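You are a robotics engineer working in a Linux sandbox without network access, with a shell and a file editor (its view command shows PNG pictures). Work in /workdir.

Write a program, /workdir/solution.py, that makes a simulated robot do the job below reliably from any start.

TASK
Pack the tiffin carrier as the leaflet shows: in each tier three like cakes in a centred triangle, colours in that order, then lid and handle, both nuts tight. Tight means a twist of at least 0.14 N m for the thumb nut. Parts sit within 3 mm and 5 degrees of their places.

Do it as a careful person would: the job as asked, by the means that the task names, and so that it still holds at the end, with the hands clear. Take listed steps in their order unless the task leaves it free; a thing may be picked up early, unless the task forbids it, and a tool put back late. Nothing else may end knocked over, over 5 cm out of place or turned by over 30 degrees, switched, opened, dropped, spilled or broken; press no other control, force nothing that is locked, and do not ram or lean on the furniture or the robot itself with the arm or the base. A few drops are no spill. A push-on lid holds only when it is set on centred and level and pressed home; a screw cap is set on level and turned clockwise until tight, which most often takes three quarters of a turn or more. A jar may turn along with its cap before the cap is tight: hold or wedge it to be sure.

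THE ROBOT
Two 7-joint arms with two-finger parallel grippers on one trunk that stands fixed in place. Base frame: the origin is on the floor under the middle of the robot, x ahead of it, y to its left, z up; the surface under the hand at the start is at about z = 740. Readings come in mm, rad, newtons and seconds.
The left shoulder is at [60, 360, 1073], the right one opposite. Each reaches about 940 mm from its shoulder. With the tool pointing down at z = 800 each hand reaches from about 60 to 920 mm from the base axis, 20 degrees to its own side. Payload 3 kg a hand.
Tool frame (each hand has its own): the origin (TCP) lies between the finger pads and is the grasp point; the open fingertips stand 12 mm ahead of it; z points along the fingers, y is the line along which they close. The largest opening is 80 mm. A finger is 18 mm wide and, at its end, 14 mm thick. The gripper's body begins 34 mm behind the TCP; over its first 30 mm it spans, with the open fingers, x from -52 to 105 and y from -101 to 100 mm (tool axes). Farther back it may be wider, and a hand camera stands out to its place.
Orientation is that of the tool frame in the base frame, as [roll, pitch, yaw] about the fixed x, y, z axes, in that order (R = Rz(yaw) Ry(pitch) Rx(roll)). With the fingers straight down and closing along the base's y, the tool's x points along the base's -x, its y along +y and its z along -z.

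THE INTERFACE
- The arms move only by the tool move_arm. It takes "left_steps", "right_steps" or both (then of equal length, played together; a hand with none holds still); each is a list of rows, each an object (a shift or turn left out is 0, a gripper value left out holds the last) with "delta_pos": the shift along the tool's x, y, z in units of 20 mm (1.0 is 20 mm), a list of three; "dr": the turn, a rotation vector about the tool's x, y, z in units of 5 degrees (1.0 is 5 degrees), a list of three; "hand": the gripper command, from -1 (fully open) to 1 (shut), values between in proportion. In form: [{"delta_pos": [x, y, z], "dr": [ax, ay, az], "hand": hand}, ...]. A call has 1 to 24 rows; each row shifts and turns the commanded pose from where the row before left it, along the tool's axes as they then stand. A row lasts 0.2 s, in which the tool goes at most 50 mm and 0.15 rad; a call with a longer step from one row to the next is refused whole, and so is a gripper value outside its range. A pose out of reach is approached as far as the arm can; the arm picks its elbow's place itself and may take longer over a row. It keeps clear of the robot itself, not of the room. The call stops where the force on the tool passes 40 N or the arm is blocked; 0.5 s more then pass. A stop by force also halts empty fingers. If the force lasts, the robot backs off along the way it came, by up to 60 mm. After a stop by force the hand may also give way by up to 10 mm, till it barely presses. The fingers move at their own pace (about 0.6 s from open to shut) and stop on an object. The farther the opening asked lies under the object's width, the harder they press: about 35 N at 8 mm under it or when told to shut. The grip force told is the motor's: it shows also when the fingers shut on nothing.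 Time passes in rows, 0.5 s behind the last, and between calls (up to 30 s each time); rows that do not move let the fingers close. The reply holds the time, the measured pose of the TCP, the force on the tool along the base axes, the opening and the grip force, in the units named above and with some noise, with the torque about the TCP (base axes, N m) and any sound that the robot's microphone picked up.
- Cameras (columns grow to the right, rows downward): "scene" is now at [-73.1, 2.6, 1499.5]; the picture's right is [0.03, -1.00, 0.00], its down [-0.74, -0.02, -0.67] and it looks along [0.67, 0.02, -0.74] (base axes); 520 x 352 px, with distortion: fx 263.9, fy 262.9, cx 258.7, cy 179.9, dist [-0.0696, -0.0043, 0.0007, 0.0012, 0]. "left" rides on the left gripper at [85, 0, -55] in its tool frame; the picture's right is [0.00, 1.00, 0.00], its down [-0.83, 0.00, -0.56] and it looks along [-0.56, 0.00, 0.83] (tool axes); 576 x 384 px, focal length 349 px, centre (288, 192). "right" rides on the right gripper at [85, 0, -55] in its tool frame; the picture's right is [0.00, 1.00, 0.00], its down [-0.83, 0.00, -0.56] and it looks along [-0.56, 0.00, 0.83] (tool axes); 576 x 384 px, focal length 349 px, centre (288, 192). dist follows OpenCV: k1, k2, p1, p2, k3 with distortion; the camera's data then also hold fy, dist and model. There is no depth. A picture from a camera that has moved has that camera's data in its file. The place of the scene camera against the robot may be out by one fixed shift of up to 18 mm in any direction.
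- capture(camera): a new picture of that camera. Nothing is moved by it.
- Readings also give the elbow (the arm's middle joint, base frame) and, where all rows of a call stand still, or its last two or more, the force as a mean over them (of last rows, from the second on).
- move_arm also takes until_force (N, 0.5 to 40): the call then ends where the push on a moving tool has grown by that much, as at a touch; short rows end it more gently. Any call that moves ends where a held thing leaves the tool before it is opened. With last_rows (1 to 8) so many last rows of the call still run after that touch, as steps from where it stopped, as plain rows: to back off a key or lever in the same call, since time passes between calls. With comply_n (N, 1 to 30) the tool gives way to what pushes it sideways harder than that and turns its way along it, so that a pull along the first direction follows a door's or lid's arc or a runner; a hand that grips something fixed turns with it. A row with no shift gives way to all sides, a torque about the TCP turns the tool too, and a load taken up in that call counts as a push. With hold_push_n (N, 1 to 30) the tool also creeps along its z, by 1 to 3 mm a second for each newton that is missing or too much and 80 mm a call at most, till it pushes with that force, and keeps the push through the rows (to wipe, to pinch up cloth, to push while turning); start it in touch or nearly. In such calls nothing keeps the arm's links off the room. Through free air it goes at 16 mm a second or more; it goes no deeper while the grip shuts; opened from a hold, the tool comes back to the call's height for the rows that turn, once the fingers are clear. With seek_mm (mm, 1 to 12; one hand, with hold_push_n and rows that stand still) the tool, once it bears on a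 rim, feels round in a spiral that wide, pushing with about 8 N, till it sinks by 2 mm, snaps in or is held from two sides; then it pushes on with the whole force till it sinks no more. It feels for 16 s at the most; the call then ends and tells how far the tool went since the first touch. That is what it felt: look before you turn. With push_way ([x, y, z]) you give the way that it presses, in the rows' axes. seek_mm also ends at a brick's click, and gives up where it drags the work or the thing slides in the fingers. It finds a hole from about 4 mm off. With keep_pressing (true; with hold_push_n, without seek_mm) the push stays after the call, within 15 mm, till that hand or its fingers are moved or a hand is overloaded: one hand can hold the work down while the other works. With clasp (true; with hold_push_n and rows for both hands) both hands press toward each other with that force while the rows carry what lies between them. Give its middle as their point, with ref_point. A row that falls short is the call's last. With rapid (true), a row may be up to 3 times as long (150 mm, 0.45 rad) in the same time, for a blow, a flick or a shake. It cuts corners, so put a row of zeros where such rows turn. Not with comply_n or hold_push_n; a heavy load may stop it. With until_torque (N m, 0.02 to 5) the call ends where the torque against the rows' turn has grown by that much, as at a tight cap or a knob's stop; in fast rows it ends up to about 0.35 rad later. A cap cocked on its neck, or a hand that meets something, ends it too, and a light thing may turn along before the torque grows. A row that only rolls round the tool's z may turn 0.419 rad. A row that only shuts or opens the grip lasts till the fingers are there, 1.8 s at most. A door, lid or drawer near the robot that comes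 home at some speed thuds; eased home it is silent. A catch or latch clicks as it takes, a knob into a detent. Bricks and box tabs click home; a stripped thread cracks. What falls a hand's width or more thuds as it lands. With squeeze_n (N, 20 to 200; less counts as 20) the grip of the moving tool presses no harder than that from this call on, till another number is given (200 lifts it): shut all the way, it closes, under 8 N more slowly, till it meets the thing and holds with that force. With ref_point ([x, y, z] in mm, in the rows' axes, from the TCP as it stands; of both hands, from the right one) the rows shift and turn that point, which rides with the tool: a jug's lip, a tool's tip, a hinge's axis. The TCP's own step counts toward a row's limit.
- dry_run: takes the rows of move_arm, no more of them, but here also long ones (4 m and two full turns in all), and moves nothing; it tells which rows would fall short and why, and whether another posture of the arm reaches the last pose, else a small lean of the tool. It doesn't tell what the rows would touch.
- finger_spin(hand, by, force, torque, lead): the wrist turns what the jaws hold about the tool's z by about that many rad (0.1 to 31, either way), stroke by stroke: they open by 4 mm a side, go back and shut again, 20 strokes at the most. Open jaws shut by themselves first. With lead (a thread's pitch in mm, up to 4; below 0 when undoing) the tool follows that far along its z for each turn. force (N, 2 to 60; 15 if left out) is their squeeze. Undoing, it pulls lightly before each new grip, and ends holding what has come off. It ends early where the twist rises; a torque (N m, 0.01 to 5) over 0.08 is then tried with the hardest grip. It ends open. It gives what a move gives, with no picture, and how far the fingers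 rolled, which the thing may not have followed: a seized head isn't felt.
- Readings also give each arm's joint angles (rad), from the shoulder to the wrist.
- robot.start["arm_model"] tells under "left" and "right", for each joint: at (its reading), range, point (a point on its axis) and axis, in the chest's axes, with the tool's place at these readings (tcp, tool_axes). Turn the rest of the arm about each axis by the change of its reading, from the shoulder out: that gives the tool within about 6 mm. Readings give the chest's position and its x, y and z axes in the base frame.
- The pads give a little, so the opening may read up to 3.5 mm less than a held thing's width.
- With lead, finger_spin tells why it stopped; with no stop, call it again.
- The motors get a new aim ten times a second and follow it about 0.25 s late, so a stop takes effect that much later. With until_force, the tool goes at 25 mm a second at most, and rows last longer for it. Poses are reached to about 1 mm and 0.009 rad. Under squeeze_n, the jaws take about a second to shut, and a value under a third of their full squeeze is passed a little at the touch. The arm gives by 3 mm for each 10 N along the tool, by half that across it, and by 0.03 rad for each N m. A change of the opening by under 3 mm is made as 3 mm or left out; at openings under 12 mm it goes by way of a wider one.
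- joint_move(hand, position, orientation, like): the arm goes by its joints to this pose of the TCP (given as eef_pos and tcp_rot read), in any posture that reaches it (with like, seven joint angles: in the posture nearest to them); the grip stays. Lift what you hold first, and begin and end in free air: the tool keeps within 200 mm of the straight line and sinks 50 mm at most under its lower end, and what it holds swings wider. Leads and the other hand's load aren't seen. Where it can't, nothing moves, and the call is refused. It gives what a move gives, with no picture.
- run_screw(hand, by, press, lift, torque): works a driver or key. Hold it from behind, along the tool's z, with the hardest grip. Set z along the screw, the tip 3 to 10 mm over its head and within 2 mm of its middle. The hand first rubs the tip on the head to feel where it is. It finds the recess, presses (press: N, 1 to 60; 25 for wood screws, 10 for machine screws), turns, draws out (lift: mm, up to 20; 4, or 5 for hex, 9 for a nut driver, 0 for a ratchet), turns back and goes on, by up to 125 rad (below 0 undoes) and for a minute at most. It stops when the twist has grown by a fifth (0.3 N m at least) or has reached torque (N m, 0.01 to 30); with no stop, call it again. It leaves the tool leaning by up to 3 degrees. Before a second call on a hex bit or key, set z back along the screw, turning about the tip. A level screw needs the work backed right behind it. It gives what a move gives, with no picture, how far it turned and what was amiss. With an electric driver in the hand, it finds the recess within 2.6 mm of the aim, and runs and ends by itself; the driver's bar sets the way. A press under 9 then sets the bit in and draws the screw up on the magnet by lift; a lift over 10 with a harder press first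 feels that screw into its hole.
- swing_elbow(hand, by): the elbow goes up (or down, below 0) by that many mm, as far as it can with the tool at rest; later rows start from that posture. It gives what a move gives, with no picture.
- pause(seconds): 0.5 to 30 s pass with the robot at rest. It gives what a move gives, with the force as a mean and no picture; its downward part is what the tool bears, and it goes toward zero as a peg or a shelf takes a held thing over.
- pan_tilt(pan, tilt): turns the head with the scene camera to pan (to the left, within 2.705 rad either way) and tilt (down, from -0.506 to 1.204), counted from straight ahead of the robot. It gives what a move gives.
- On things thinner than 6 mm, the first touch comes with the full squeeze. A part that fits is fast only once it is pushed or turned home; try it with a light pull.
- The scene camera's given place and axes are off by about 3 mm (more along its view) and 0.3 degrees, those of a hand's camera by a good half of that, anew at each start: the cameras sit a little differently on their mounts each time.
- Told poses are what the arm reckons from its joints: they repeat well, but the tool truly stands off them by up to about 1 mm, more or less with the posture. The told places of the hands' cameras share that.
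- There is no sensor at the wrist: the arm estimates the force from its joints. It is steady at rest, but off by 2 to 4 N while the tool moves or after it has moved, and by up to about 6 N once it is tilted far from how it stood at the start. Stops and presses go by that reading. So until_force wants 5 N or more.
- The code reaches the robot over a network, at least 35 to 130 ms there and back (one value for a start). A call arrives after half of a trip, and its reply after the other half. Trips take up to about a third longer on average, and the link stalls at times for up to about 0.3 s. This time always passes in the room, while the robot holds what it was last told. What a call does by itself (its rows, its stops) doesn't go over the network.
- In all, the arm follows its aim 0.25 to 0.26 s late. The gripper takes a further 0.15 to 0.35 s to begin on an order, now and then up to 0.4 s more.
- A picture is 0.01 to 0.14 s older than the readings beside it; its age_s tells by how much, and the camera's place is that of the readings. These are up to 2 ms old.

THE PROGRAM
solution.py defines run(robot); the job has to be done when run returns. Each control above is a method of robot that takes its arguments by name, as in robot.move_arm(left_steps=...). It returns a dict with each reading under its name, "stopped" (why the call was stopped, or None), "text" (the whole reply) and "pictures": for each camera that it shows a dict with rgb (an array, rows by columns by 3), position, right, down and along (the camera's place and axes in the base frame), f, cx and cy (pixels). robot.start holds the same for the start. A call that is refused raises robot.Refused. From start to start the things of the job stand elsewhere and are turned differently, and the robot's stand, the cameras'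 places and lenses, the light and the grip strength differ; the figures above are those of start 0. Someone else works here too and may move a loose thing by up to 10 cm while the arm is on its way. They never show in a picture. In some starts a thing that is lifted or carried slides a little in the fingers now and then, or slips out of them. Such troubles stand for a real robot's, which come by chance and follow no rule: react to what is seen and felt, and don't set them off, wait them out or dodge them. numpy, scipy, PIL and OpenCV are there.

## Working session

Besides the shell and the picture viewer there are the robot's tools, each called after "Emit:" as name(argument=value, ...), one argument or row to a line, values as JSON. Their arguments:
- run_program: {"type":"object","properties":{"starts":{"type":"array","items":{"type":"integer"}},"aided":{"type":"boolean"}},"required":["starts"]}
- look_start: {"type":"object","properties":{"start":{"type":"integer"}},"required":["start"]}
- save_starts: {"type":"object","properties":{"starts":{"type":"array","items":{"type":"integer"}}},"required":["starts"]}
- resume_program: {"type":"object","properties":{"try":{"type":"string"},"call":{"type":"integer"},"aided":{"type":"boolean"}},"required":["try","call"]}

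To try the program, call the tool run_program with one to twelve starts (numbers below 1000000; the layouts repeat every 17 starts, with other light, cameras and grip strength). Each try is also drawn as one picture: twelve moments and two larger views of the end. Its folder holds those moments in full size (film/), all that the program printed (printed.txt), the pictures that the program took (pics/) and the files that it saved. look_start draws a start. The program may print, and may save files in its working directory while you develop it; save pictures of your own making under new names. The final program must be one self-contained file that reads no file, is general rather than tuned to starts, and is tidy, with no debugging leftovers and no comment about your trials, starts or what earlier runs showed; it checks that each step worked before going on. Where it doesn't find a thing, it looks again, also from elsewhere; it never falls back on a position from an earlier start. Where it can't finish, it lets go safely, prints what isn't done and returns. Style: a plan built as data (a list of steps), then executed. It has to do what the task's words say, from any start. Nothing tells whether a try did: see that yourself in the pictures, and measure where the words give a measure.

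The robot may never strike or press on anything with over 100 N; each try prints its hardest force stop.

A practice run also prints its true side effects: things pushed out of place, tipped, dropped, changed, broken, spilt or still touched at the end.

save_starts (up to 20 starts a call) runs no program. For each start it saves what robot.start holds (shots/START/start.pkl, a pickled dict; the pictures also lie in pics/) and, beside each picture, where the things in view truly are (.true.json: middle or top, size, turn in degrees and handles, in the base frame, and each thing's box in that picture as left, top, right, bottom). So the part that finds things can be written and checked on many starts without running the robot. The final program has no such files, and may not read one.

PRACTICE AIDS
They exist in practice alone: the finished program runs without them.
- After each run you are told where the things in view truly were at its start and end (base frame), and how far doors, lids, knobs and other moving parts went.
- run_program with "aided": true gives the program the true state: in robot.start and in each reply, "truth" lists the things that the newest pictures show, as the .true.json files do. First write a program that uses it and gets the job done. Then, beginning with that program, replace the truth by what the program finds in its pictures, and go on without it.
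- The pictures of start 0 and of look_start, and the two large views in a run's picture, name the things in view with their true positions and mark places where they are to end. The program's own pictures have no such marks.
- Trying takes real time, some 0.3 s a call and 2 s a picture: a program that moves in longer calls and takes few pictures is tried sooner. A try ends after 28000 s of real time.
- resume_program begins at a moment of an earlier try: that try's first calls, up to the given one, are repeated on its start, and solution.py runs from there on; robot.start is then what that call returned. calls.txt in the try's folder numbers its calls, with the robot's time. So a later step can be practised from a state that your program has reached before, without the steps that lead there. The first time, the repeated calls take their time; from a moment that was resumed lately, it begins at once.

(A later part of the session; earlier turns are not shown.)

```bash
cd /workdir; cat dev/p6_hands.py
```

```text
# ---------------------------------------------------------------- taking and setting down

class Grip(namedtuple('Grip', 'opened shut held released fine rough play')):
    """How a kind of thing is gripped.

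    The openings: to come down with, to ask for, the least and most to expect, and to let go with.
    The grasps, as tool poses in the thing's own frame: fine ones to pack it, rough ones only to fetch it.
    The play: how far the thing may slide and turn in the fingers, along and about the tool's axes.
    """

    @property
    def grasps(self):
        return self.fine + self.rough


Stance = namedtuple('Stance', 'cost tool')
Transfer = namedtuple('Transfer', 'cost arm tool gap goal')
Clearing = namedtuple('Clearing', 'cost aim blockers')
FAR_LEANS = (14, 24, -14, -24, -35, -46)
EASY_REACH, ROD_REACH, NUT_GRIP = 740.0, 770.0, 15.5
AS_IT_LIES, NEARLY_UPRIGHT = pose(), pose(3.4 * UP, roll=-18) @ inverse(ON_ITS_SIDE)


def from_above(height, leans, heading=0.0):
    return [tool_pose((height + min(2.5, 0.1 * abs(lean))) * UP - 0.1 * lean * toward(heading), heading, lean) for lean in leans]


def by_the_wall(radius, height, angles, leans):
    return [tool_pose(radius * toward(side * angle) + (height + 0.1 * abs(lean)) * UP, side * (angle + 90), lean)
            for angle in angles for side in (-1, 1) for lean in leans]


def cake_grip(height):
    off_centre = [shifted(tool, (x, 0, 0)) for x in (-3, 3) for tool in from_above(height, [0])]
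    fine, rough = from_above(height, (0, 7, -7)) + off_centre, from_above(height - 1.5, FAR_LEANS)
    return Grip(52, 34, (29, 37), 41, fine, rough, (0, 0, 9, 0, 0, 0))


GRIPS = {
    FRAME: Grip(24, 0, (1.2, 7), 24, by_the_wall(63, 21, (45, 70, 90, 110, 135), [0]),
                by_the_wall(63, 21, (45, 70, 90, 110, 135), (14, -14)), None),
    **dict.fromkeys(TIERS, Grip(26, 0, (1.2, 7), 16, by_the_wall(62.5, 37, [63], [0]),
                                by_the_wall(62.5, 37, (45, 81, 99, 135), (0, 14, -14)), (6, 1, 8, 0, 12, 5))),
    LID: Grip(56, 0, (29, 38), 52, from_above(28.5, [0]), from_above(28.5, FAR_LEANS), (6, 0.5, 8, 0, 12, 0)),
    HANDLE: Grip(80, 0, (69, 77), 80, from_above(27, (0, 14, -14), 90), from_above(27, FAR_LEANS, 90), (6, 0.5, 14, 0, 15, 0)),
    FALLEN_HANDLE: Grip(80, 0, (69, 77), 80, [tool_pose((0, 27, 17.5), 90, -46), tool_pose((0, 27, 17.5), -90, 24)],
                        [tool_pose((0, 27, 16), heading, lean) for heading in (-90, 90) for lean in (0, 14, -14, -30)], None),
    NUT: Grip(44, 0, (21, 29), 33, from_above(NUT_GRIP, [0]), from_above(NUT_GRIP, FAR_LEANS), (6, 0.5, 6, 0, 12, 0)),
    ANG_KU: cake_grip(19), PANDAN: cake_grip(22), APAM: cake_grip(22),
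}


def cheapest(choices):
    return min(choices, key=lambda choice: choice.cost, default=None)


class Hands(Room):
    """Chooses arms and grasps, takes things and stands them on the table."""

    def __init__(self, robot):
        super().__init__(robot)
        self.chance, self.restlessness = np.random.default_rng(1), 0.0
        self.site, self.refusals = Thing(CARRIER, pose()), Counter()

    def whim(self):
        """A small random cost after a setback, so that the same choice is not made over and over."""
        return self.chance.uniform(0, self.restlessness)

    @staticmethod
    def reachable(arm, kind, where, grasp):
        """Yields the tool poses for a grasp, over the turns that leave a thing at `where` looking the same."""
        headroom = carried(where @ grasp, HAND_CORNERS)[:, 2].min() - TABLE
        awkward = tilt_of(grasp) / 4 + 2 * max(0, 14 - headroom) + 2 * norm(grasp[:2, 3]) * (kind in CAKES)
        for turn in range(0, 360, kind.period or 10) if headroom > 4 else ():
            tool = where @ pose(yaw=turn) @ grasp
            ease = min(arm.ease(tool), arm.ease(raised(tool, 60)))
            if ease > 1:
                stretch = max(0, 30 - ease) / 2 + 3 * max(0, 6 - ease)
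                yield Stance(awkward + stretch + abs(arm.wrist_turn(tool)) / 30 + max(0, -arm.sign * tool[1, 3]) / 50, tool)

    def approaches(self, thing):
        """All the arms and tool poses that could grip the thing if nothing stood around it."""
        return [(arm, stance.tool) for grasp in GRIPS[thing.kind].grasps for arm in self.arms
                for stance in self.reachable(arm, thing.kind, thing.pose, grasp)]

    def movable(self, *ignored):
        return [thing for thing in self.others(*self.packed, *ignored) if thing.kind in GRIPS and thing.kind is not FRAME]

    def stance(self, arm, kind, where, grasp, gap, cloud):
        """The best tool pose for a grasp that keeps clear of the points, or None."""
        choices = [Stance(cost + self.whim(), tool) for cost, tool in self.reachable(arm, kind, where, grasp)]
        cloud = np.vstack([cloud, carried(where, kind.skin[kind.skin[:, 2] > TIER_RIM + 10])])
        cloud = cloud[(level_distance(cloud, place_of(where)) < 300) | (cloud[:, 2] > TABLE + 30)]
        clear = []
        for cost, tool in sorted(choices, key=lambda choice: choice.cost):
            if not clear or cost < cheapest(clear).cost:
                room = self.clearance(arm, tool, gap, cloud, enough=12)
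                if room > 1.0:
                    clear.append(Stance(cost + 2 * (12 - room), tool))
        return cheapest(clear)

    def picks(self, thing, where, grasps, *gone):
        """Yields the ways to grip a thing that stands at `where`, with the fingers less wide if need be."""
        grip, cloud = GRIPS[thing.kind], self.cloud(thing, *gone)
        for arm, grasp in itertools.product(self.arms, grasps):
            for penalty, gap in ((0, grip.opened), (30, grip.released)):
                pick = self.stance(arm, thing.kind, where, grasp, gap, cloud)
                if pick:
                    yield Transfer(pick.cost + penalty, arm, pick.tool, gap, None)
                    break

    def transfer(self, thing, where, goals, grasps, avoid=()):
        """The best way from `where` to the first of the goals that the thing can be taken to, or None."""
        picks = sorted(self.picks(thing, where, grasps), key=lambda pick: pick.cost)
        picks = [pick for arm in self.arms for pick in [pick for pick in picks if pick.arm is arm][:8]]
        cloud = np.vstack([self.cloud(thing), *avoid])
        for goal in goals if picks else ():
            ways = []
            for pick in picks:
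                grasp = inverse(where) @ pick.tool
                put = self.stance(pick.arm, thing.kind, goal, grasp, GRIPS[thing.kind].released, cloud)
                if put:
                    ways.append(pick._replace(cost=pick.cost + put.cost, goal=put.tool @ inverse(grasp)))
            if ways:
                return cheapest(ways)
        return None

    def free_spots(self, thing, arms):
        """Yields poses on the bare table within reach of these arms, roomy and near ones first."""
        grid = np.array([(x, y, TABLE) for x in range(360, 860, 20) for y in range(-700, 701, 20)])
        reach = np.max([level_distance(grid, arm.shoulder) for arm in arms], 0)
        taken = cKDTree(np.vstack([self.cloud(thing), self.site.skin])[:, :2])
        inside = np.array([self.inside_table(spot) for spot in grid]) - min(thing.kind.radius, 65)
        strain = np.maximum(0, 220 - level_distance(grid, self.site.place)) + np.maximum(0, reach - EASY_REACH + 40)
        foot, spots = np.unique((thing.kind.skin * (1, 1, 0) / 12).round() * 12, axis=0), []
        for turn in range(0, thing.kind.period or 1, 45):
            yaw = yaw_of(thing.pose) + turn
            covered = grid[:, None] + carried(pose(yaw=yaw), foot)
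            room = np.minimum(taken.query(covered[..., :2], distance_upper_bound=70)[0].min(1), inside)
            cost = level_distance(grid, thing.place) + 3 * strain - 6 * np.minimum(room, 70)
            spots += [(cost[k], grid[k], yaw) for k in np.flatnonzero((room > 16) & (reach < EASY_REACH + 60))]
        tried = []
        for _, place, yaw in sorted(spots, key=lambda spot: spot[0]):
            if all(norm(place - other) > 35 or yaw != turned for other, turned in tried):
                tried.append((place, yaw))
                yield pose(place, yaw)

    def hover(self, way, thing, earlier_view):
        """Measures the thing once more from just above it; returns whether it is still there."""
        arm, screens = way.arm, self.others(thing)
        self.make_way_for(arm)
        self.travel(arm, raised(way.tool, 50))
        arm.set_gap(way.gap)
        view = arm.look()
        found = sighting(thing, view, screens)
        LOG('under', arm, thing, found)  # DEV
        if not found.confirmed:
            return False
        if thing.kind in CAKES and level_distance(found.place, thing.place) < 5:
            fit({found: CAKE_FREE}, [view, earlier_view], screens, view_spread=0.15)
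        elif norm(found.place - thing.place) < 3:
            fit({found: STANDING}, [view, earlier_view], screens, view_spread=0.3)
        thing.pose = found.pose
        self.ground(thing)
        return True

    def take(self, thing, plan):
        """Finds the thing and grips it by the way that plan() gives; returns that way, or None if there is none."""
        way = plan()
        for looked_before in range(5):
            arm, known = way.arm if way else self.nearest_arm(thing.place), thing.place
            view = self.locate(arm, thing)
            if self.find_moved(view, thing) or not looked_before or norm(thing.place - known) > 6:
                way = plan()
            else:
                way = way._replace(tool=shifted(way.tool, thing.place - known))
            if not way:
                return None
            grasp = inverse(thing.pose) @ way.tool
            if way.arm is arm and self.hover(way, thing, view):
                self.close_on(arm, thing, thing.pose @ grasp)
                LOG('taken', arm, thing, way.cost)  # DEV
                return way
        raise Trouble(f'the {thing.kind.name} is not under the hand')

    def close_on(self, arm, thing, tool):
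        arm.settle(raised(tool, 28), within=1.0)
        if arm.press(tool, 8):
            raise Trouble(f'the fingers met something above the {thing.kind.name}')
        arm.settle(tool, within=0.8)
        if thing.kind is FRAME:
            # Its rim is so low that the inner finger has to rest on the floor of the dish.
            arm.press(raised(tool, -6), 6, stride=1.5)
        (arm.pinch if thing.kind in CAKES else arm.set_gap)(GRIPS[thing.kind].shut)
        arm.take_up(thing)
        if thing.kind in CAKES:
            arm.hold[1, 3] = 0
        self.check_grip(arm)

    @staticmethod
    def has_load(arm):
        """Whether the load is still in the hand; a cake may press so faintly that only a picture tells."""
        least, most = GRIPS[arm.load.kind].held
        if not least < arm.gap < most:
            return False
        return arm.holding or arm.load.kind in CAKES and sighting(arm.load, arm.look(), (), side=3).confirmed

    def check_grip(self, arm):
        if not self.has_load(arm):
            raise Trouble(f'the {arm.load.kind.name} is not in the hand')

    def lift(self, arm):
        arm.move(raised(arm.pose, 25), stride=10)
        self.check_grip(arm)

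    def lower(self, arm, goal):
        """Lowers the load until it rests at the goal; cakes are too soft to be set down by touch."""
        tool = goal @ inverse(arm.hold)
        if arm.load.kind in CAKES:
            arm.settle(raised(tool, 6))
            arm.settle(tool)
            return
        if not arm.press(raised(tool, 8), 10, stride=5):
            arm.settle(raised(tool, 8))
            arm.press(raised(tool, -8), 6, stride=1.5)

    @staticmethod
    def let_go(arm):
        released, arm.load = GRIPS[arm.load.kind].released, None
        arm.set_gap(released)
        arm.move(raised(arm.pose, 45), stride=12)

    def clear_way(self, thing, lanes):
        """If other loose things keep the hands from the thing, sets the fewest of them aside.

        `lanes` holds, for each thing that waits its turn, a measure of how well points keep out of the way to it.
        """
        near = self.movable(thing, *lanes)
        fixed, best = self.cloud(thing, *near), Clearing(np.inf, None, [])
        for arm, tool in self.approaches(thing):
            lane = functools.partial(self.clearance, arm, tool, GRIPS[thing.kind].opened)
            if best.cost and lane(fixed) > 3:
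                blockers = [other for other in near if lane(other.skin) < 4]
                cost = sum(other.kind.radius + 100 * self.refusals[other.kind] + 10 * self.whim() for other in blockers)
                best = cheapest([best, Clearing(cost and cost + 5 * max(0, 12 - arm.ease(tool)), lane, blockers)])
        for other in sorted(best.blockers, key=lambda other: other.place[0]):
            if best.aim(other.skin) < 4:
                self.set_aside(other, {**lanes, thing: best.aim})

    def set_aside(self, thing, lanes, suits=None, attitude=AS_IT_LIES):
        """Stands the thing on a free spot that suits the purpose, where the carrier will not hem it in."""
        def suitable(spot):
            clear = all(lane(carried(spot, thing.kind.skin)) > 12 for lane in lanes.values())
            return clear and (not suits or suits(spot))

        def spots():
            pickers = {pick.arm for pick in self.picks(thing, thing.pose, grasps)}
            for arms in [[arm] for arm in self.arms if arm in pickers] + [self.arms]:
                yield from itertools.islice(filter(suitable, self.free_spots(thing, arms)), 40)

        def plan():
            return self.transfer(thing, thing.pose, (spot @ attitude for spot in spots()), grasps, [self.site.skin])

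        self.clear_way(thing, lanes)
        grasps = GRIPS[thing.kind].grasps if attitude is AS_IT_LIES else GRIPS[thing.kind].fine
        way = plan()
        if way:
            self.find_moved(self.look_at(way.arm, place_of(way.goal), 380))
        way = self.take(thing, plan)
        if not way:
            self.refusals[thing.kind] += 1
            raise Trouble(f'there is no way to fetch the {thing.kind.name}')
        self.lift(way.arm)
        self.stand(way.arm, way.goal)

    def stand_up(self, fallen, kind):
        """Tips a thing that lies on its side so far back that it drops onto its foot when let go."""
        def tippable(where):
            return any(self.picks(fallen, where, GRIPS[fallen.kind].fine))

        if not tippable(fallen.pose):
            self.set_aside(fallen, {}, suits=tippable)
        self.set_aside(fallen, {}, attitude=NEARLY_UPRIGHT)
        standing = Thing(kind, levelled(fallen.pose @ ON_ITS_SIDE))
        self.things = [*self.others(fallen), standing]
        self.ground(standing)
        self.locate(self.nearest_arm(standing.place), standing)

    def stand(self, arm, goal):
        self.travel(arm, raised(goal @ inverse(arm.hold), 25))
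        self.check_grip(arm)
        self.lower(arm, goal)
        self.let_go(arm)

    def free_hand(self, arm):
        """Stands whatever the hand still carries on the table, and takes the hand out of the way."""
        load = arm.load
        if load and load.place[2] > TABLE + TRAY_TOP + 2 and (arm.holding or self.has_load(arm)):
            arm.move(raised(arm.pose, 15), stride=5)
            spots = (self.stance(arm, load.kind, spot, inverse(arm.hold), GRIPS[load.kind].released, self.cloud(load))
                     for spot in self.free_spots(load, [arm]))
            spot = next(filter(None, spots), None)
            if spot:
                self.stand(arm, spot.tool @ arm.hold)
        arm.load = None
        if arm.holding or load and load.kind in CAKES:
            arm.set_gap(arm.gap + 9)
        self.park(arm)

    def withdraw(self):
        for arm in sorted(self.arms, key=lambda arm: arm.place[2]):
            self.free_hand(arm)

    def calibrate(self, arm, thing):
        """Finds how the camera truly sits on the hand, by viewing a thing from several sides."""
        screens, middle = self.others(thing), thing.place + thing.kind.height / 3 * UP
        views = [self.look_at(arm, middle, 270, aside * arm.sign, lean)
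                 for aside, lean in ((80, -12), (0, 15), (0, -25), (-90, -12), (-175, -12))]
        sightings = [sighting(thing, view, screens, side=10) for view in views]
        correction = fit({thing: STANDING}, views, screens, view_spread=0.3, mount_spread=2,
                         drifts=[thing.place - seen.place for seen in sightings])
        if thing.support < 0.75:
            raise Trouble(f'the views of the {thing.kind.name} do not agree')
        arm.mount = arm.mount + correction
        LOG('mount', arm, arm.mount * [1, 1, 1, 57.3, 57.3, 57.3], thing)  # DEV


# ---------------------------------------------------------------- making room for the carrier

RODS = FRAME.skin[FRAME.skin[:, 2] > DISH_RIM + 1]
FRAME_OUTLINE = np.vstack([circle(65, 0, 36), *(circle(14, 0, 8, (x, 0)) for x in HOLES)])


def effort(start, end):
    """How far the frame's rim travels from one pose to another."""
    return norm(twist_between(start, end) * (1, 1, 0, 0, 0, 90))


def slide_poses(start, end):
    twist = twist_between(start, end)
    return [nudged(start, share * twist) for share in np.linspace(0, 1, int(effort(start, end) / 20) + 2)]


def track_of(start, end):
    """Points on the table that the frame passes over."""
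    return np.vstack([carried(where, FRAME_OUTLINE) for where in slide_poses(start, end)])[:, :2]


class Site(Hands):
    """Slides the frame, which is too heavy to be carried by its rim, to where the hands can work on it."""

    def within_grasp(self, thing):
        """A search for a lane by which a hand gets at the thing past given points, other loose things apart."""
        gap, fixed = GRIPS[thing.kind].opened, self.cloud(self.one(FRAME), *self.movable())
        lanes = [functools.partial(self.clearance, arm, tool, gap) for arm, tool in self.approaches(thing)]

        def lane_past(points):
            found = next((lane for lane in lanes if lane(points) > 8 and lane(fixed) > 3), None)
            lanes.sort(key=lambda lane: lane is not found)
            return found
        return lane_past

    def strain_at(self, site):
        """How much the arms would have to stretch for a carrier at this site."""
        centre, *rods = carried(site, [(x, 0, 0) for x in (0, *HOLES)])
        near, far = sorted(level_distance(centre, arm.shoulder) for arm in self.arms)
        rod = max(min(level_distance(rod, arm.shoulder) for arm in self.arms) for rod in rods)
        return 8 * max(0, far - EASY_REACH) + 15 * max(0, rod - ROD_REACH, near - EASY_REACH)

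    def slide_grip(self, goal, gone=(), margin=1.0):
        """The best grip that slides the frame all the way to the goal, once some things are gone; or None."""
        frame = self.one(FRAME)
        cloud, poses = self.cloud(frame, *gone), slide_poses(frame.pose, goal)

        def leads_there(pick):
            arm, tools = pick.arm, [where @ inverse(frame.pose) @ pick.tool for where in poses]
            if np.abs(np.diff([arm.wrist_turn(tool) for tool in tools])).max() > 90 or min(map(arm.ease, tools)) < 2 * margin:
                return False
            return all(self.clearance(arm, tool, pick.gap, np.vstack([cloud, carried(where, RODS)])) > margin
                       for tool, where in zip(tools, poses))

        picks = self.picks(frame, frame.pose, GRIPS[FRAME].grasps, *gone)
        return next(filter(leads_there, sorted(picks, key=lambda pick: pick.cost + tilt_of(pick.tool))), None)

    def plan_slide(self, lanes_past, strain, drawback):
        """The best goal for the frame and the things on its track; strain(goal) and drawback(goal, those things) add to the cost."""
        frame, best = self.one(FRAME), Clearing(np.inf, self.one(FRAME).pose, [])
        feet = {thing: cKDTree(thing.skin[:, :2]) for thing in self.others(frame)}
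        yielding = {thing for thing, lane_past in lanes_past.items() if lane_past(frame.skin)}
        margins = {thing: min(foot.query(track_of(frame.pose, frame.pose))[0].min() - 1, 30 if thing in yielding else 14)
                   for thing, foot in feet.items()}
        goals = [shifted(frame.pose, (x, y, 0)) @ pose(yaw=turn)
                 for x in range(-300, 61, 20) for y in range(-360, 361, 20) for turn in (0, -45, 45, -90, 90)]
        efforts = np.array([effort(frame.pose, goal) for goal in goals])
        costs = efforts / 2 + 60 * (efforts > 1) + [strain(goal) + 10 * self.whim() for goal in goals]
        for cost, goal in sorted(zip(costs, goals), key=lambda choice: choice[0]):
            if cost >= best.cost:
                break
            track = track_of(frame.pose, goal)
            blockers = [thing for thing, foot in feet.items() if foot.query(track, distance_upper_bound=30)[0].min() < margins[thing]]
            cost += sum(100 + 300 * self.refusals[thing.kind] for thing in blockers)
            if cost < best.cost and set(blockers) <= yielding and self.inside_table(place_of(goal)) > 100:
                cost += drawback(goal, blockers)
                if cost < best.cost and (effort(frame.pose, goal) < 1 or self.slide_grip(goal, blockers, margin=3.5)):
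                    best = Clearing(cost, goal, blockers)
        return best

    def slide_frame(self, slide, lanes):
        frame, start = self.one(FRAME), self.one(FRAME).pose
        if effort(start, slide.aim) < 1:
            return
        track = cKDTree(track_of(start, slide.aim))

        def off_track(points):
            return track.query(points[:, :2])[0].min() - 30

        for thing in sorted(slide.blockers, key=lambda thing: thing.place[0]):
            if off_track(thing.skin) < 0:
                self.set_aside(thing, {**lanes, frame: off_track})
        way = self.take(frame, lambda: self.slide_grip(slide.aim) if effort(start, frame.pose) < 10 else None)
        if not way or min(off_track(thing.skin) for thing in self.others(frame)) < -28:
            raise Trouble('the frame cannot be slid as planned')
        for where in slide_poses(frame.pose, slide.aim):
            way.arm.move(raised(where, 0.5) @ inverse(way.arm.hold), stride=8)
        self.let_go(way.arm)
        self.locate(way.arm, frame)

    def make_room(self):
        """Chooses the carrier's site and slides the frame there, having fetched what the carrier would hem in."""
        frame = self.one(FRAME)

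        def hemmed_in(site, gone):
            carrier = carried(site, CARRIER.skin)
            return [thing for thing, lane_past in lanes_past.items()
                    if thing not in gone and not lane_past(carrier) and lane_past(carrier[:0])]

        def burden(site, gone):
            return sum(100 if lanes_past[thing](frame.skin) else 400 for thing in hemmed_in(site, gone))

        for rounds_left in range(6, -1, -1):
            lanes_past = {thing: self.within_grasp(thing) for thing in self.movable()}
            slide = self.plan_slide(lanes_past, self.strain_at, burden)
            self.site = Thing(CARRIER, slide.aim)
            thing = min(hemmed_in(slide.aim, slide.blockers), key=lambda thing: not lanes_past[thing](frame.skin), default=None)
            if not thing or not rounds_left:
                break
            lane_past = lanes_past[thing]
            siding = self.plan_slide(lanes_past, lambda _: 0, lambda goal, _: 0 if lane_past(carried(goal, RODS)) else np.inf)
            lane = lane_past(carried(siding.aim, RODS))
            self.slide_frame(siding, {thing: lane})
            self.set_aside(thing, {})
        self.slide_frame(slide, {})
```

```bash
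cd /workdir; cat dev/p7_pack.py dev/p8_plan.py dev/rec.py dev/build.sh
```

```text
# ---------------------------------------------------------------- packing

# How far a thing may be off in a fit: a part of the carrier, one just set down, one in the hand.
NUDGED, JUST_SET, CAKE_SET = (1.5, 0.4, 0.1, 0.5), (3, 2, 1, 2), (3, 0.02, 0.1, 1)
IN_HAND, CAKE_IN_HAND = (2, 2, 1.5, 3), (0.02, 3, 0.1, 1)
THREADING_TRIES = [(0, 0, 0), (0, 0, 0), (1.3, 0, 0), (-1.3, 0, 0), (0, 1.3, 0), (0, -1.3, 0)]
STROKE, TIGHT, TIGHT_ENOUGH = 114.0, 0.2, 0.16


class Packer(Site):
    """Builds the carrier up, one part at a time."""

    def __init__(self, robot):
        super().__init__(robot)
        self.retaken = set()

    def find_parts(self):
        for shift in ((0, 0, 0), (-40, 60, -30), (30, -70, 10)):
            self.survey(vec(*shift))
            if self.packed:
                self.find_carrier()
            if not self.missing():
                return
        raise Trouble('not found: ' + ', '.join(self.missing()))

    def gauge_cameras(self):
        for arm in self.arms:
            big = [thing for thing in self.things if thing.kind in (FRAME, *TIERS)]
            self.calibrate(arm, min(big, key=lambda thing: level_distance(thing.place, arm.shoulder) + 50 * self.whim()))

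    def ready_frame(self):
        self.make_room()
        frame = self.one(FRAME)
        for arm in self.arms:
            self.calibrate(arm, frame)
        if toward(yaw_of(frame.pose) + 90)[0] < 0:
            frame.pose = frame.pose @ pose(yaw=180)
        self.packed, self.site = [frame], Thing(CARRIER, frame.pose)

    def find_carrier(self):
        """Finds the carrier anew, and any cake that has fallen into its top tier."""
        top = self.carrier()[-1]
        arm = self.nearest_arm(top.place)
        views = [self.look_at(arm, top.place + 30 * UP, 300, aside * arm.sign, -25) for aside in (10, -80)]
        chart = Chart(views, top.place - 200, top.place + 200)
        found = next(self.recognise(top.kind, chart, self.others(*self.packed), top.place[2]), None)
        if found:
            self.follow(top, found.pose)
        for kind in CAKES if top.kind in TIERS else ():
            for cake in self.recognise(kind, chart, self.things, top.place[2] + TIER_FLOOR):
                if kind.name in self.missing() and level_distance(cake.place, top.place) < 50:
                    self.things.append(cake)
                    self.packed.append(cake)
        self.inspect(arm)

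    def recover(self):
        """Frees both hands and takes stock afresh; an empty frame may have to be drawn near again."""
        self.restlessness = 3.0
        self.withdraw()
        unfilled = len(self.packed) == 1
        if unfilled:
            self.packed = []
        self.find_parts()
        for kind, fallen_kind in FALLEN.items():
            for fallen in self.loose(fallen_kind):
                self.stand_up(fallen, kind)
        if unfilled:
            self.ready_frame()

    def carrier(self):
        """The parts by which the carrier's place is told: the frame, and the topmost big part on it."""
        parts = [thing for thing in self.packed if thing.kind in (*TIERS, LID, HANDLE)]
        return [self.one(FRAME)] + sorted(parts, key=lambda part: part.place[2])[-1:]

    def follow(self, part, where, but=()):
        """Shifts and turns the packed things over the table so that this part comes to `where`."""
        turn = wrap(yaw_of(where) - yaw_of(part.pose), 180) if part.kind.period else 0
        change = pose(place_of(where) * (1, 1, 0), turn) @ pose(-part.place * (1, 1, 0))
        for thing in self.packed:
            if thing not in but:
                thing.pose = change @ thing.pose

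    def fit_carrier(self, views, fresh=()):
        """Measures the carrier anew, together with fresh parts that have just been set on it."""
        parts = [part for part in self.carrier() if part not in fresh]
        frame, top, trial = parts[0], parts[-1], Thing(parts[-1].kind, parts[-1].pose)
        search(trial, views[:1], self.others(top), side=7)
        if norm(trial.place - top.place) > 1.2:
            self.follow(top, trial.pose)
        if top.kind is HANDLE and len(views) > 1:
            fit({top: JUST_SET}, views, self.others(top), view_spread=0.2)
            self.follow(frame, top.pose, but=self.others(frame))
            search(frame, views, self.others(frame), side=1.5, yaw=1)
        for thing in fresh:
            if thing.kind in CAKES:
                self.ground(thing)
            search(thing, views[:1], self.others(thing), side=6)
        freedom = {**dict.fromkeys(parts, NUDGED), **{thing: CAKE_SET if thing.kind in CAKES else JUST_SET for thing in fresh}}
        before = Thing(top.kind, top.pose)
        fit(freedom, views, self.others(*freedom), view_spread=0.2)
        self.follow(before, top.pose, but=freedom)
        LOG('carrier', self.arms[0], *freedom)  # DEV
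        if not top.confirmed:
            raise Trouble('the carrier is not where it was')

    def inspect(self, arm, fresh=()):
        top = self.carrier()[-1].place * (1, 1, 0.5) + (TABLE + ROD_TOP) / 2 * UP
        self.fit_carrier([self.look_at(arm, top, 230, aside * arm.sign, -22) for aside in (10, -80)], fresh)

    def sight_load(self, arm):
        """Measures how the load sits in the fingers; returns the view and how far the load had tipped."""
        self.check_grip(arm)
        view, load = arm.look(), arm.load
        kept, slid = Thing(load.kind, load.pose), Thing(load.kind, load.pose)
        search_in_hand(slid, view, GRIPS[load.kind].play)
        for trial in (kept, slid):
            fit({trial: CAKE_IN_HAND if load.kind in CAKES else IN_HAND}, [view])
        best = slid if slid.seen > 1.15 * kept.seen else kept
        LOG('sight', arm, load, kept, slid)  # DEV
        if not best.confirmed:
            raise Trouble(f'the {load.kind.name} cannot be made out in the hand')
        tipped = math.degrees(norm(twist_between(load.pose, best.pose)[3:]))
        load.pose = best.pose
        arm.take_up(load)
        return view, tipped

    def thread(self, arm, over_seat):
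        """Gets the load's holes over the tips of the rods, taking aim anew and a little aside after each miss."""
        load = arm.load
        meeting = ROD_TOP - (EAR_UNDER if load.kind in TIERS else 0)

        def sunk():
            return arm.place[2] < over_seat(meeting - 2)[2, 3]

        for aside in THREADING_TRIES:
            aside = carried(pose(yaw=heading_of(arm.pose)), aside)
            arm.settle(shifted(over_seat(meeting + 7), aside), within=0.45)
            LOG('aligned', arm, twist_between(arm.pose, over_seat(meeting + 7)) * [1, 1, 1, 57, 57, 57])  # DEV
            caught = arm.press(shifted(over_seat(meeting - 7), aside), 6 if load.kind is NUT else 8, stride=2)
            level = self.sight_load(arm)[1] < 2.5
            LOG('engaged', arm, caught, load)  # DEV
            if level and load.kind is not NUT and not caught:
                return
            if level and load.kind is NUT and caught:
                if not sunk():
                    # A turn under a light push lets the nut find the thread, which then holds it.
                    turned = arm.pose @ pose(yaw=math.copysign(40, arm.wrist_turn(arm.pose)))
                    arm.play(arm.rows(turned, stride=16) + [{}], hold_push_n=6)
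                    LOG('twisted', arm, load)  # DEV
                if sunk():
                    return
            arm.move(over_seat(meeting + 18), stride=8)
            self.fit_carrier([self.sight_load(arm)[0]])
        raise Trouble(f'the {load.kind.name} does not go onto the rods')

    def put(self, arm, base, seat):
        """Brings the load over its seat, aligns it by sight and lowers it there."""
        load, frame = arm.load, self.one(FRAME)

        def over_seat(height):
            goal = levelled(base.pose) @ seat
            return raised(goal, frame.place[2] + height - goal[2, 3]) @ inverse(arm.hold)

        self.travel(arm, over_seat(ROD_TOP + 18))
        self.fit_carrier([self.sight_load(arm)[0]])
        if load.kind.period or load.kind is NUT:
            self.thread(arm, over_seat)
        else:
            arm.settle(over_seat(ROD_TOP + 4), within=0.8)
            arm.move(over_seat(base.place[2] - frame.place[2] + TIER_RIM + 12), stride=15)
            self.fit_carrier([self.sight_load(arm)[0]])
        if load.kind is not NUT:
            self.lower(arm, levelled(base.pose) @ seat)
        LOG('seated', arm, carried(inverse(base.pose), load.place))  # DEV
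        self.let_go(arm)
        load.pose = levelled(base.pose) @ pose(place_of(seat))
        self.packed.append(load)

    def bring(self, things, base, seats):
        """Takes the handiest of these things to the handiest of these seats; returns the arm that did it."""
        kind = things[0].kind

        def way_from(where, thing, seat):
            return self.transfer(thing, where, [levelled(base.pose) @ pose(seat)], GRIPS[kind].fine)

        def direct_way(thing, seat):
            return None if self.on_tray_edge(thing) else way_from(thing.pose, thing, seat)

        thing, seat = min(itertools.product(things, seats), key=lambda pair: getattr(direct_way(*pair), 'cost', np.inf))
        for _ in range(4):
            way = direct_way(thing, seat)
            if way and (kind.period or kind is NUT):
                self.inspect(way.arm)
            way = way and self.take(thing, lambda: direct_way(thing, seat))
            if way:
                self.packed = [other for other in self.packed if other is not thing]
                self.lift(way.arm)
                self.put(way.arm, base, pose(seat, yaw_of(way.goal) - yaw_of(base.pose)))
                return way.arm
            if thing in self.packed:
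                break
            LOG('staging', self.arms[0], thing)  # DEV
            self.clear_way(thing, {})
            if not direct_way(thing, seat):
                self.set_aside(thing, {}, suits=lambda spot: way_from(spot, thing, seat))
        raise Trouble(f'no arm can pack the {kind.name}')

    def fill(self, kind, base_kind, seats):
        """Brings things of a kind to their seats on the base until each seat is seen to be filled."""
        base = self.one(base_kind)

        def sits(thing, seat):
            miss = carried(inverse(levelled(base.pose)), thing.place) - seat
            tolerance = 2.7 if thing in self.retaken else 2.2
            return thing.confirmed and norm(miss[:2]) < tolerance and abs(miss[2]) < 2.5 and tilt_of(thing.pose) < 3

        placed = self.packed_of(kind)
        if placed:
            self.inspect(self.nearest_arm(base.place), placed)
        for _ in range(len(seats) + 5):
            strays = [thing for thing in placed if not any(sits(thing, seat) for seat in seats)]
            empty = [seat for seat in seats if not any(sits(thing, seat) for thing in placed)]
            LOG('fill', self.arms[0], kind.name, [np.round(carried(inverse(levelled(base.pose)), t.place), 1).tolist() for t in placed], len(strays))  # DEV
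            if not empty:
                return
            if strays:
                empty = [min(empty, key=lambda seat: norm(carried(base.pose, seat) - strays[0].place))]
                self.retaken.add(strays[0])
            arm = self.bring(strays[:1] or self.loose(kind), base, empty)
            placed = self.packed_of(kind)
            self.inspect(arm, placed)
        raise Trouble(f'a {kind.name} does not stay in its place')

    def sight_nut(self, arm, nut, tool):
        """Measures a nut, and the carrier that may have turned along with it; returns its height over the handle."""
        views, handle, known = [], self.one(HANDLE), nut.place
        for turn in (STROKE, 0):
            self.travel(arm, raised(tool @ pose(yaw=turn), 45))
            views.append(arm.look())
        search(nut, views, side=7)
        turned = Thing(HANDLE, shifted(handle.pose, nut.place - known))
        search(turned, views, [nut], yaw=30, pivot=nut.place)
        search(turned, views, [nut], side=2, yaw=1)
        fit({nut: (3, 5, 1, 1), turned: JUST_SET}, views, view_spread=0.2)
        LOG('nut', arm, nut, turned)  # DEV
        if not nut.confirmed:
            self.packed.remove(nut)
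        if not (nut.confirmed and turned.confirmed):
            raise Trouble('the thumb nut is not seen on its rod')
        self.follow(handle, turned.pose, but=[nut])
        return nut.place[2] - turned.place[2] - BAR_TOP

    def screw_down(self, arm, nut, grasp, turns):
        """Turns a nut stroke by stroke until it stalls twice running; after so many turns it must be down."""
        start, turned, stalls = nut.pose, 0.0, 0
        while stalls < 2:
            if turned > turns + 2:
                raise Trouble('the thumb nut does not grow tight')
            arm.move(grasp())
            reply = arm.call('finger_spin', hand=arm.side, by=math.radians(STROKE), lead=THREAD_PITCH,
                             torque=TIGHT if turned < turns + 0.5 else TIGHT_ENOUGH)
            LOG('stroke', arm, reply['fingers rolled'], reply['stopped'])  # DEV
            if reply['stopped'] and 'twist' not in reply['stopped']:
                raise Trouble(f'the thumb nut cannot be turned: {reply["stopped"]}')
            stalls = stalls + 1 if reply['stopped'] else 0
            turned += reply['fingers rolled'] / math.tau
            nut.pose = raised(start, -THREAD_PITCH * min(turned, turns - 1))

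    def fasten(self, x):
        """Sets a nut on the rod at x and turns it tight, in strokes that keep the fingers off the handle."""
        frame = self.one(FRAME)

        def nut_on_rod():
            rod = carried(frame.pose, (x, 0, 0))
            return next((nut for nut in self.packed_of(NUT) if level_distance(nut.place, rod) < 20), None)

        def stroke_start(heading):
            return tool_pose(nut.place + NUT_GRIP * UP, heading + STROKE / 2)

        if not nut_on_rod():
            self.bring(self.loose(NUT), frame, [vec(x, 0, NUT_START)])
        nut = nut_on_rod()
        arm, heading = max(itertools.product(self.arms, (yaw_of(frame.pose), yaw_of(frame.pose) + 180)),
                           key=lambda way: min(way[0].ease(stroke_start(way[1] - turn)) for turn in (0, STROKE / 2, STROKE)))
        grasp = functools.partial(stroke_start, heading)
        self.make_way_for(arm)
        arm.set_gap(GRIPS[NUT].opened)
        height = self.sight_nut(arm, nut, grasp())
        arm.settle(raised(grasp(), 15), within=0.8)
        if arm.press(grasp(), 8):
            raise Trouble('the fingers met something above the thumb nut')
        arm.settle(grasp())
        self.screw_down(arm, nut, grasp, height / THREAD_PITCH)
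        arm.move(raised(arm.pose, 45), stride=12)
        if self.sight_nut(arm, nut, grasp()) > 2.5:
            raise Trouble('the thumb nut is not down on the handle')


# ---------------------------------------------------------------- the plan

Step = namedtuple('Step', 'name action arguments', defaults=[()])
TRIANGLE = [26 * toward(angle) + TIER_FLOOR * UP for angle in (90, 210, 330)]
TRIES = 8

PLAN = [
    Step('find the parts', Packer.find_parts),
    Step('gauge the hand cameras', Packer.gauge_cameras),
    Step('stand the frame within reach', Packer.ready_frame),
    Step('green tier onto the rods', Packer.fill, (GREEN_TIER, FRAME, [DISH_FLOOR * UP])),
    Step('three red cakes', Packer.fill, (ANG_KU, GREEN_TIER, TRIANGLE)),
    Step('pink tier onto the rods', Packer.fill, (PINK_TIER, FRAME, [(DISH_FLOOR + TIER_PITCH) * UP])),
    Step('three green cakes', Packer.fill, (PANDAN, PINK_TIER, TRIANGLE)),
    Step('cream tier onto the rods', Packer.fill, (CREAM_TIER, FRAME, [(DISH_FLOOR + 2 * TIER_PITCH) * UP])),
    Step('three yellow cakes', Packer.fill, (APAM, CREAM_TIER, TRIANGLE)),
    Step('lid', Packer.fill, (LID, CREAM_TIER, [TIER_PITCH * UP])),
    Step('handle', Packer.fill, (HANDLE, FRAME, [HANDLE_SEAT * UP])),
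    Step('first thumb nut', Packer.fasten, (HOLES[0],)),
    Step('second thumb nut', Packer.fasten, (HOLES[1],)),
]
LAST_STEP = Step('hands clear', Packer.withdraw)


def carry_out(packer, step):
    """Does a step, taking stock afresh after each setback; returns whether it got done."""
    TAG[0] = step.name  # DEV
    for setbacks in range(TRIES):
        try:
            if setbacks:
                packer.recover()
            step.action(packer, *step.arguments)
            return True
        except Trouble as trouble:
            print(f'{step.name}: {trouble}')
            note('TROUBLE', packer.arms[0].readings['time'], trouble)  # DEV
    return False


def run(robot):
    packer = Packer(robot)
    ROOM.append(packer)  # DEV
    undone = list(itertools.dropwhile(functools.partial(carry_out, packer), PLAN))
    if not carry_out(packer, LAST_STEP):
        undone.append(LAST_STEP)
    print('Not done: ' + ', '.join(step.name for step in undone) if undone else 'The carrier is packed.')


# ---- dev recording
import pickle
np.set_printoptions(suppress=True, precision=2, linewidth=170)
SHOTS = []
TAG = ['']
ROOM = []
def _look(self):
    r = self.robot.capture(camera=self.side)
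    r['state'] = {k: v for k, v in self.readings.items() if k.startswith(('left_', 'right_', 'time'))}
    r['mount'], r['balance'] = self.mount.copy(), self.balance
    r['things'] = [(t.kind.name, t.pose.copy(), t in ROOM[0].packed, t is self.load) for t in ROOM[0].things] if ROOM else []
    SHOTS.append((TAG[0], self.side, r))
    return View(r['pictures'][self.side], self.pose, self.gap, self.mount, self.balance)
Arm.look = _look
def save(): pickle.dump(SHOTS, open('shots.pkl', 'wb'))
def say(arm, tag=''):
    p = arm.pose
    print(arm.side[0], tag, place_of(p), 'h %.2f tilt %.2f' % (heading_of(p), tilt_of(p)), 'F', arm.reading('contact_force'), 'M', arm.reading('moment'), 'gap', arm.gap, 'grip', arm.reading('grip_force'), 't', arm.readings['time'], str(arm.readings['stopped'] or '')[:150])
def truth(robot, name=''):
    return [t for t in robot.capture(camera='scene')['truth'] if name in t['name']]
def show_truth(robot, name=''):
    for t in truth(robot, name): print('   ', {k: v for k, v in t.items() if k not in ('box', 'size')})
NOTES = []
def note(*a): NOTES.append(' '.join(map(str, a)))
def _fmt(x, arm):
    if isinstance(x, Thing):
        h = inverse(arm.pose) @ x.pose
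        return '%s %s yaw %.1f %s tilt %.1f sup %.2f/%d' % (x.kind.name, x.place, yaw_of(x.pose), 'in hand %s' % place_of(h) if norm(place_of(h)) < 120 else '', tilt_of(x.pose), x.support, x.seen)
    return '%.2f' % x if isinstance(x, float) else str(x)
def LOG(tag, arm, *items):
    note('[%d]' % (len(SHOTS) - 1), '%.0fs' % arm.readings['time'], arm.side[0], tag, 'gap %.1f grip %.1f Fz %.1f' % (arm.gap, arm.reading('grip_force'), arm.reading('contact_force')[2]), '\n        '.join(_fmt(x, arm) for x in items))
CALLS = []
_call = Arm.call
def _logged(self, control, **a):
    r = _call(self, control, **a)
    rows = a.get(self.side + '_steps', [])
    CALLS.append('[%d] %.1f %s %s n%d %s %s -> %s h %.1f t %.1f F %s M %s gap %.1f grip %.1f %s' % (len(SHOTS) - 1, r['time'], self.side[0], control, len(rows), [round(40 - 40 * x['hand'], 1) for x in rows if 'hand' in x] or '', {k: v for k, v in a.items() if 'steps' not in k} or '', self.place, heading_of(self.pose), tilt_of(self.pose), self.reading('contact_force'), self.reading('moment'), self.gap, self.reading('grip_force'), (r['stopped'] or '')[:110] + ''.join(' <%s: %s>' % (k, str(v)[:150]) for k, v in r.items() if not k.startswith(('left_', 'right_', 'time', 'chest', 'head', 'stopped', 'text', 'pictures', 'truth')))))
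    return r
Arm.call = _logged
def save():
    pickle.dump(SHOTS, open('shots.pkl', 'wb')); open('notes.txt', 'w').write('\n'.join(NOTES) + '\n'); open('log.txt', 'w').write('\n'.join(CALLS) + '\n')
#!/bin/sh
cd /workdir; cat dev/p[0-9]_*.py dev/rec.py dev/$1 > solution.py; python3 -m py_compile solution.py
```

```bash
cd /workdir; cp -r dev bak/dev_1910; grep -n "" runs/059_start28/notes.txt | sed -n '/lid/,$p' | head -90 | cut -c1-220
```

```text
306:[114] 982s l fill gap 79.9 grip 0.0 Fz 0.0 lid
307:        []
308:        0
309:[116] 996s l under gap 56.2 grip 0.1 Fz 1.8 lid [522.06 174.6  740.  ] yaw -0.0 in hand [-0.02  0.17 78.2 ] tilt 0.0 sup 0.99/581
310:        lid [522.09 174.82 740.46] yaw -0.0 in hand [ 0.18  0.27 77.74] tilt 0.1 sup 0.97/191
311:[116] 1002s l taken gap 34.9 grip 42.7 Fz 3.1 lid [522.08 174.73 740.  ] yaw -0.0 in hand [ 0.09  0.73 28.5 ] tilt 0.2 sup 0.99/581
312:        1.07
313:[117] 1008s l sight gap 34.9 grip 42.4 Fz 0.2 lid [639.77 -41.9  937.1 ] yaw -13.2 in hand [ 0.09  0.73 28.5 ] tilt 0.1 sup 0.99/581
314:        lid [638.01 -42.23 937.77] yaw -13.2 in hand [-0.03 -1.05 27.83] tilt 0.0 sup 0.87/125
315:        lid [638.01 -42.22 937.78] yaw -13.2 in hand [-0.02 -1.05 27.82] tilt 0.1 sup 0.87/124
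316:[117] 1008s l carrier gap 34.9 grip 42.4 Fz 0.2 frame [638.09 -41.25 740.09] yaw -93.2  tilt 0.1 sup 0.89/16
317:        cream tier [638.55 -41.68 832.09] yaw -93.2  tilt 0.2 sup 0.96/90
318:[118] 1011s l sight gap 34.9 grip 42.4 Fz -1.6 lid [638.21 -41.63 891.17] yaw -13.2 in hand [-0.03 -1.05 27.83] tilt 0.0 sup 0.99/581
319:        lid [638.41 -41.66 891.33] yaw -13.2 in hand [-0.08 -0.85 27.67] tilt 0.0 sup 0.92/130
320:        lid [638.42 -41.66 891.33] yaw -13.2 in hand [-0.09 -0.85 27.67] tilt 0.0 sup 0.92/130
321:[118] 1011s l carrier gap 34.9 grip 42.4 Fz -1.6 frame [638.64 -41.16 740.05] yaw -93.4  tilt 0.1 sup 0.91/52
322:        cream tier [638.76 -41.74 832.06] yaw -93.1 in hand [-0.03 -0.61 86.94] tilt 0.1 sup 0.93/56
323:[118] 1015s l seated gap 34.9 grip 43.4 Fz 1.7 [ 0.25  0.42 42.67]
324:[120] 1025s l carrier gap 79.9 grip 0.0 Fz 1.6 frame [637.78 -41.39 740.18] yaw -93.5  tilt 0.2 sup 0.89/359
325:        lid [638.83 -42.23 874.38] yaw -93.1  tilt 0.1 sup 0.94/362
326:[120] 1025s l fill gap 79.9 grip 0.0 Fz 1.6 lid
327:        [[0.2, 0.9, 42.3]]
328:        0
329:[120] 1025s l fill gap 79.9 grip 0.0 Fz 1.6 handle
330:        []
331:        0
332:[122] 1037s l carrier gap 79.9 grip 0.1 Fz 2.1 frame [639.3  -41.8  740.23] yaw -93.2  tilt 0.1 sup 0.90/318
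333:        lid [640.26 -42.38 874.35] yaw -93.1  tilt 0.0 sup 0.94/362
334:[124] 1053s r under gap 79.9 grip 0.1 Fz 0.4 handle [530.55 -16.27 740.  ] yaw 93.6 in hand [17.73  0.93 77.1 ] tilt 0.0 sup 0.75/568
335:        handle [530.81 -15.59 739.7 ] yaw 93.6 in hand [17.5   1.6  77.46] tilt 0.1 sup 0.95/260
336:[124] 1059s r taken gap 74.2 grip 43.3 Fz -0.2 handle [530.73 -15.88 740.  ] yaw 93.6 in hand [ 5.88  0.14 28.73] tilt 0.3 sup 0.75/568
337:        24.49
338:[125] 1064s r sight gap 74.2 grip 43.1 Fz -0.9 handle [639.67 -41.27 937.8 ] yaw 86.8 in hand [ 5.88  0.14 28.73] tilt 0.2 sup 0.75/568
339:        handle [639.92 -41.93 937.62] yaw 86.7 in hand [ 5.63 -0.5  28.97] tilt 0.4 sup 0.94/220
340:        handle [639.99 -41.85 937.59] yaw 86.7 in hand [ 5.58 -0.42 29.02] tilt 0.5 sup 0.95/221
341:[125] 1064s l carrier gap 79.9 grip 0.1 Fz 1.1 frame [639.29 -41.47 739.82] yaw -93.2  tilt 0.1 sup 0.93/166
342:        lid [640.46 -42.04 874.17] yaw -93.1  tilt 0.0 sup 0.82/143
343:[125] 1066s r aligned gap 74.2 grip 42.6 Fz -1.3 [-0.21 -0.15 -0.69  0.08 -0.09  0.  ]
344:[126] 1068s r sight gap 74.2 grip 43.2 Fz -0.6 handle [639.39 -41.36 912.7 ] yaw 86.8 in hand [ 5.63 -0.5  28.97] tilt 0.2 sup 0.75/568
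345:        handle [639.49 -41.6  912.73] yaw 86.7 in hand [ 5.52 -0.73 28.98] tilt 0.1 sup 0.93/211
346:        handle [639.48 -41.6  912.73] yaw 86.7 in hand [ 5.53 -0.73 28.97] tilt 0.1 sup 0.93/211
347:[126] 1068s r engaged gap 74.2 grip 43.2 Fz -0.6 False
348:        handle [639.49 -41.6  912.73] yaw 86.7 in hand [ 5.52 -0.73 28.98] tilt 0.1 sup 0.75/568
349:[126] 1072s r seated gap 74.2 grip 42.6 Fz 0.1 [ -0.33   0.46 164.03]
350:[128] 1086s l carrier gap 79.9 grip 0.1 Fz 1.3 frame [637.23 -41.86 739.81] yaw -93.1  tilt 0.1 sup 0.64/121
351:        handle [639.66 -41.17 903.39] yaw -92.9  tilt 0.9 sup 0.96/526
352:[128] 1086s l fill gap 79.9 grip 0.1 Fz 1.3 handle
353:        [[-0.8, 2.4, 163.6]]
354:        1
355:[130] 1105s l carrier gap 79.9 grip 0.0 Fz 1.9 frame [637.99 -42.85 739.75] yaw -92.0  tilt 0.1 sup 0.76/138
356:        handle [639.91 -41.17 903.27] yaw -93.0  tilt 1.4 sup 0.95/525
357:[132] 1119s r under gap 79.9 grip 0.1 Fz -0.2 handle [639.69 -41.12 903.27] yaw 87.1 in hand [-0.06 -0.54 77.23] tilt 0.0 sup 0.95/525
358:        handle [639.78 -40.97 903.61] yaw 87.1 in hand [-0.14 -0.38 76.89] tilt 0.1 sup 0.96/215
359:[132] 1125s r taken gap 74.2 grip 42.1 Fz 1.3 handle [639.72 -41.03 903.64] yaw 87.1 in hand [-0.38 -0.06 26.36] tilt 0.1 sup 0.95/525
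360:        5.08
361:[133] 1130s r sight gap 74.2 grip 43.0 Fz -1.3 handle [637.33 -42.3  938.04] yaw 88.0 in hand [-0.38 -0.06 26.36] tilt 0.1 sup 0.95/525
362:        handle [637.64 -42.83 937.87] yaw 88.0 in hand [-0.71 -0.59 26.54] tilt 0.5 sup 0.98/221
363:        handle [637.67 -42.87 937.85] yaw 88.0 in hand [-0.74 -0.62 26.55] tilt 0.6 sup 0.98/221
364:[133] 1130s l carrier gap 79.9 grip 0.0 Fz 1.4 frame [639.22 -41.77 739.69] yaw -93.1  tilt 0.2 sup 0.91/196
365:        lid [640.51 -42.31 874.09] yaw -93.0  tilt 0.1 sup 0.96/150
366:[133] 1134s r aligned gap 74.2 grip 42.6 Fz -1.6 [-0.03  0.4   0.33 -0.22  0.07  0.23]
367:[134] 1136s r sight gap 74.2 grip 42.7 Fz -1.1 handle [638.68 -41.47 912.76] yaw 86.7 in hand [-0.71 -0.59 26.54] tilt 0.2 sup 0.95/525
368:        handle [638.86 -41.48 912.75] yaw 86.8 in hand [-0.89 -0.59 26.54] tilt 0.5 sup 0.96/215
369:        handle [638.88 -41.48 912.74] yaw 86.8 in hand [-0.91 -0.58 26.55] tilt 0.5 sup 0.96/216
370:[134] 1136s r engaged gap 74.2 grip 42.7 Fz -1.1 False
371:        handle [638.86 -41.48 912.75] yaw 86.8 in hand [-0.89 -0.59 26.54] tilt 0.5 sup 0.95/525
372:[134] 1144s r seated gap 74.2 grip 42.9 Fz 0.8 [ -0.07   0.8  163.86]
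373:[136] 1163s l carrier gap 79.9 grip 0.0 Fz 1.2 frame [632.31 -42.06 739.74] yaw -93.0  tilt 0.2 sup 0.64/133
374:        handle [640.15 -42.14 903.43] yaw -92.9  tilt 0.9 sup 0.93/534
375:[136] 1163s l fill gap 79.9 grip 0.0 Fz 1.2 handle
376:        [[-0.3, 7.8, 163.7]]
377:        1
378:[138] 1179s l carrier gap 79.9 grip 0.1 Fz -0.3 frame [639.03 -41.46 739.74] yaw -93.4  tilt 0.1 sup 0.74/136
379:        handle [640.18 -42.49 903.41] yaw -92.9  tilt 1.4 sup 0.94/528
380:[140] 1191s r under gap 79.9 grip 0.0 Fz 0.0 handle [639.53 -42.14 903.41] yaw 87.2 in hand [ 0.32  0.58 77.59] tilt 0.0 sup 0.94/528
381:        handle [639.94 -42.02 903.55] yaw 87.1 in hand [-0.08  0.72 77.45] tilt 0.1 sup 0.96/216
382:[140] 1197s r taken gap 74.2 grip 42.9 Fz 0.0 handle [639.77 -42.07 903.58] yaw 87.1 in hand [ 0.09  0.12 26.62] tilt 0.1 sup 0.94/528
383:        5.13
384:[141] 1201s r sight gap 74.2 grip 43.0 Fz -1.8 handle [639.09 -41.48 937.38] yaw 86.8 in hand [ 0.09  0.12 26.62] tilt 0.3 sup 0.94/528
385:        handle [639.66 -42.49 937.22] yaw 86.5 in hand [-0.55 -0.85 26.78] tilt 0.1 sup 0.98/221
386:        handle [639.73 -42.59 937.18] yaw 86.6 in hand [-0.62 -0.96 26.82] tilt 0.0 sup 0.99/222
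387:[141] 1201s l carrier gap 79.9 grip 0.1 Fz 0.5 frame [645.2  -41.96 739.75] yaw -93.5  tilt 0.1 sup 0.35/51
388:        lid [640.74 -42.6  874.03] yaw -93.0  tilt 0.1 sup 0.90/141
389:[141] 1202s r aligned gap 74.2 grip 43.0 Fz -0.6 [-0.21 -0.09 -0.36  0.05 -0.04  0.02]
390:[142] 1204s r sight gap 74.2 grip 41.8 Fz -0.9 handle [645.36 -41.52 919.42] yaw 86.5 in hand [-0.55 -0.85 26.78] tilt 0.2 sup 0.94/528
391:        handle [645.21 -41.39 919.31] yaw 86.6 in hand [-0.4  -0.73 26.89] tilt 0.0 sup 1.00/224
392:        handle [645.26 -41.49 919.27] yaw 86.7 in hand [-0.45 -0.83 26.93] tilt 0.2 sup 1.00/224
393:[142] 1204s r engaged gap 74.2 grip 41.8 Fz -0.9 True
394:        handle [645.21 -41.39 919.31] yaw 86.6 in hand [-0.4  -0.73 26.89] tilt 0.0 sup 0.94/528
395:[143] 1206s r sight gap 74.2 grip 42.3 Fz -1.0 handle [644.51 -42.16 937.6 ] yaw 86.6 in hand [-0.4  -0.73 26.89] tilt 0.1 sup 0.94/528
```

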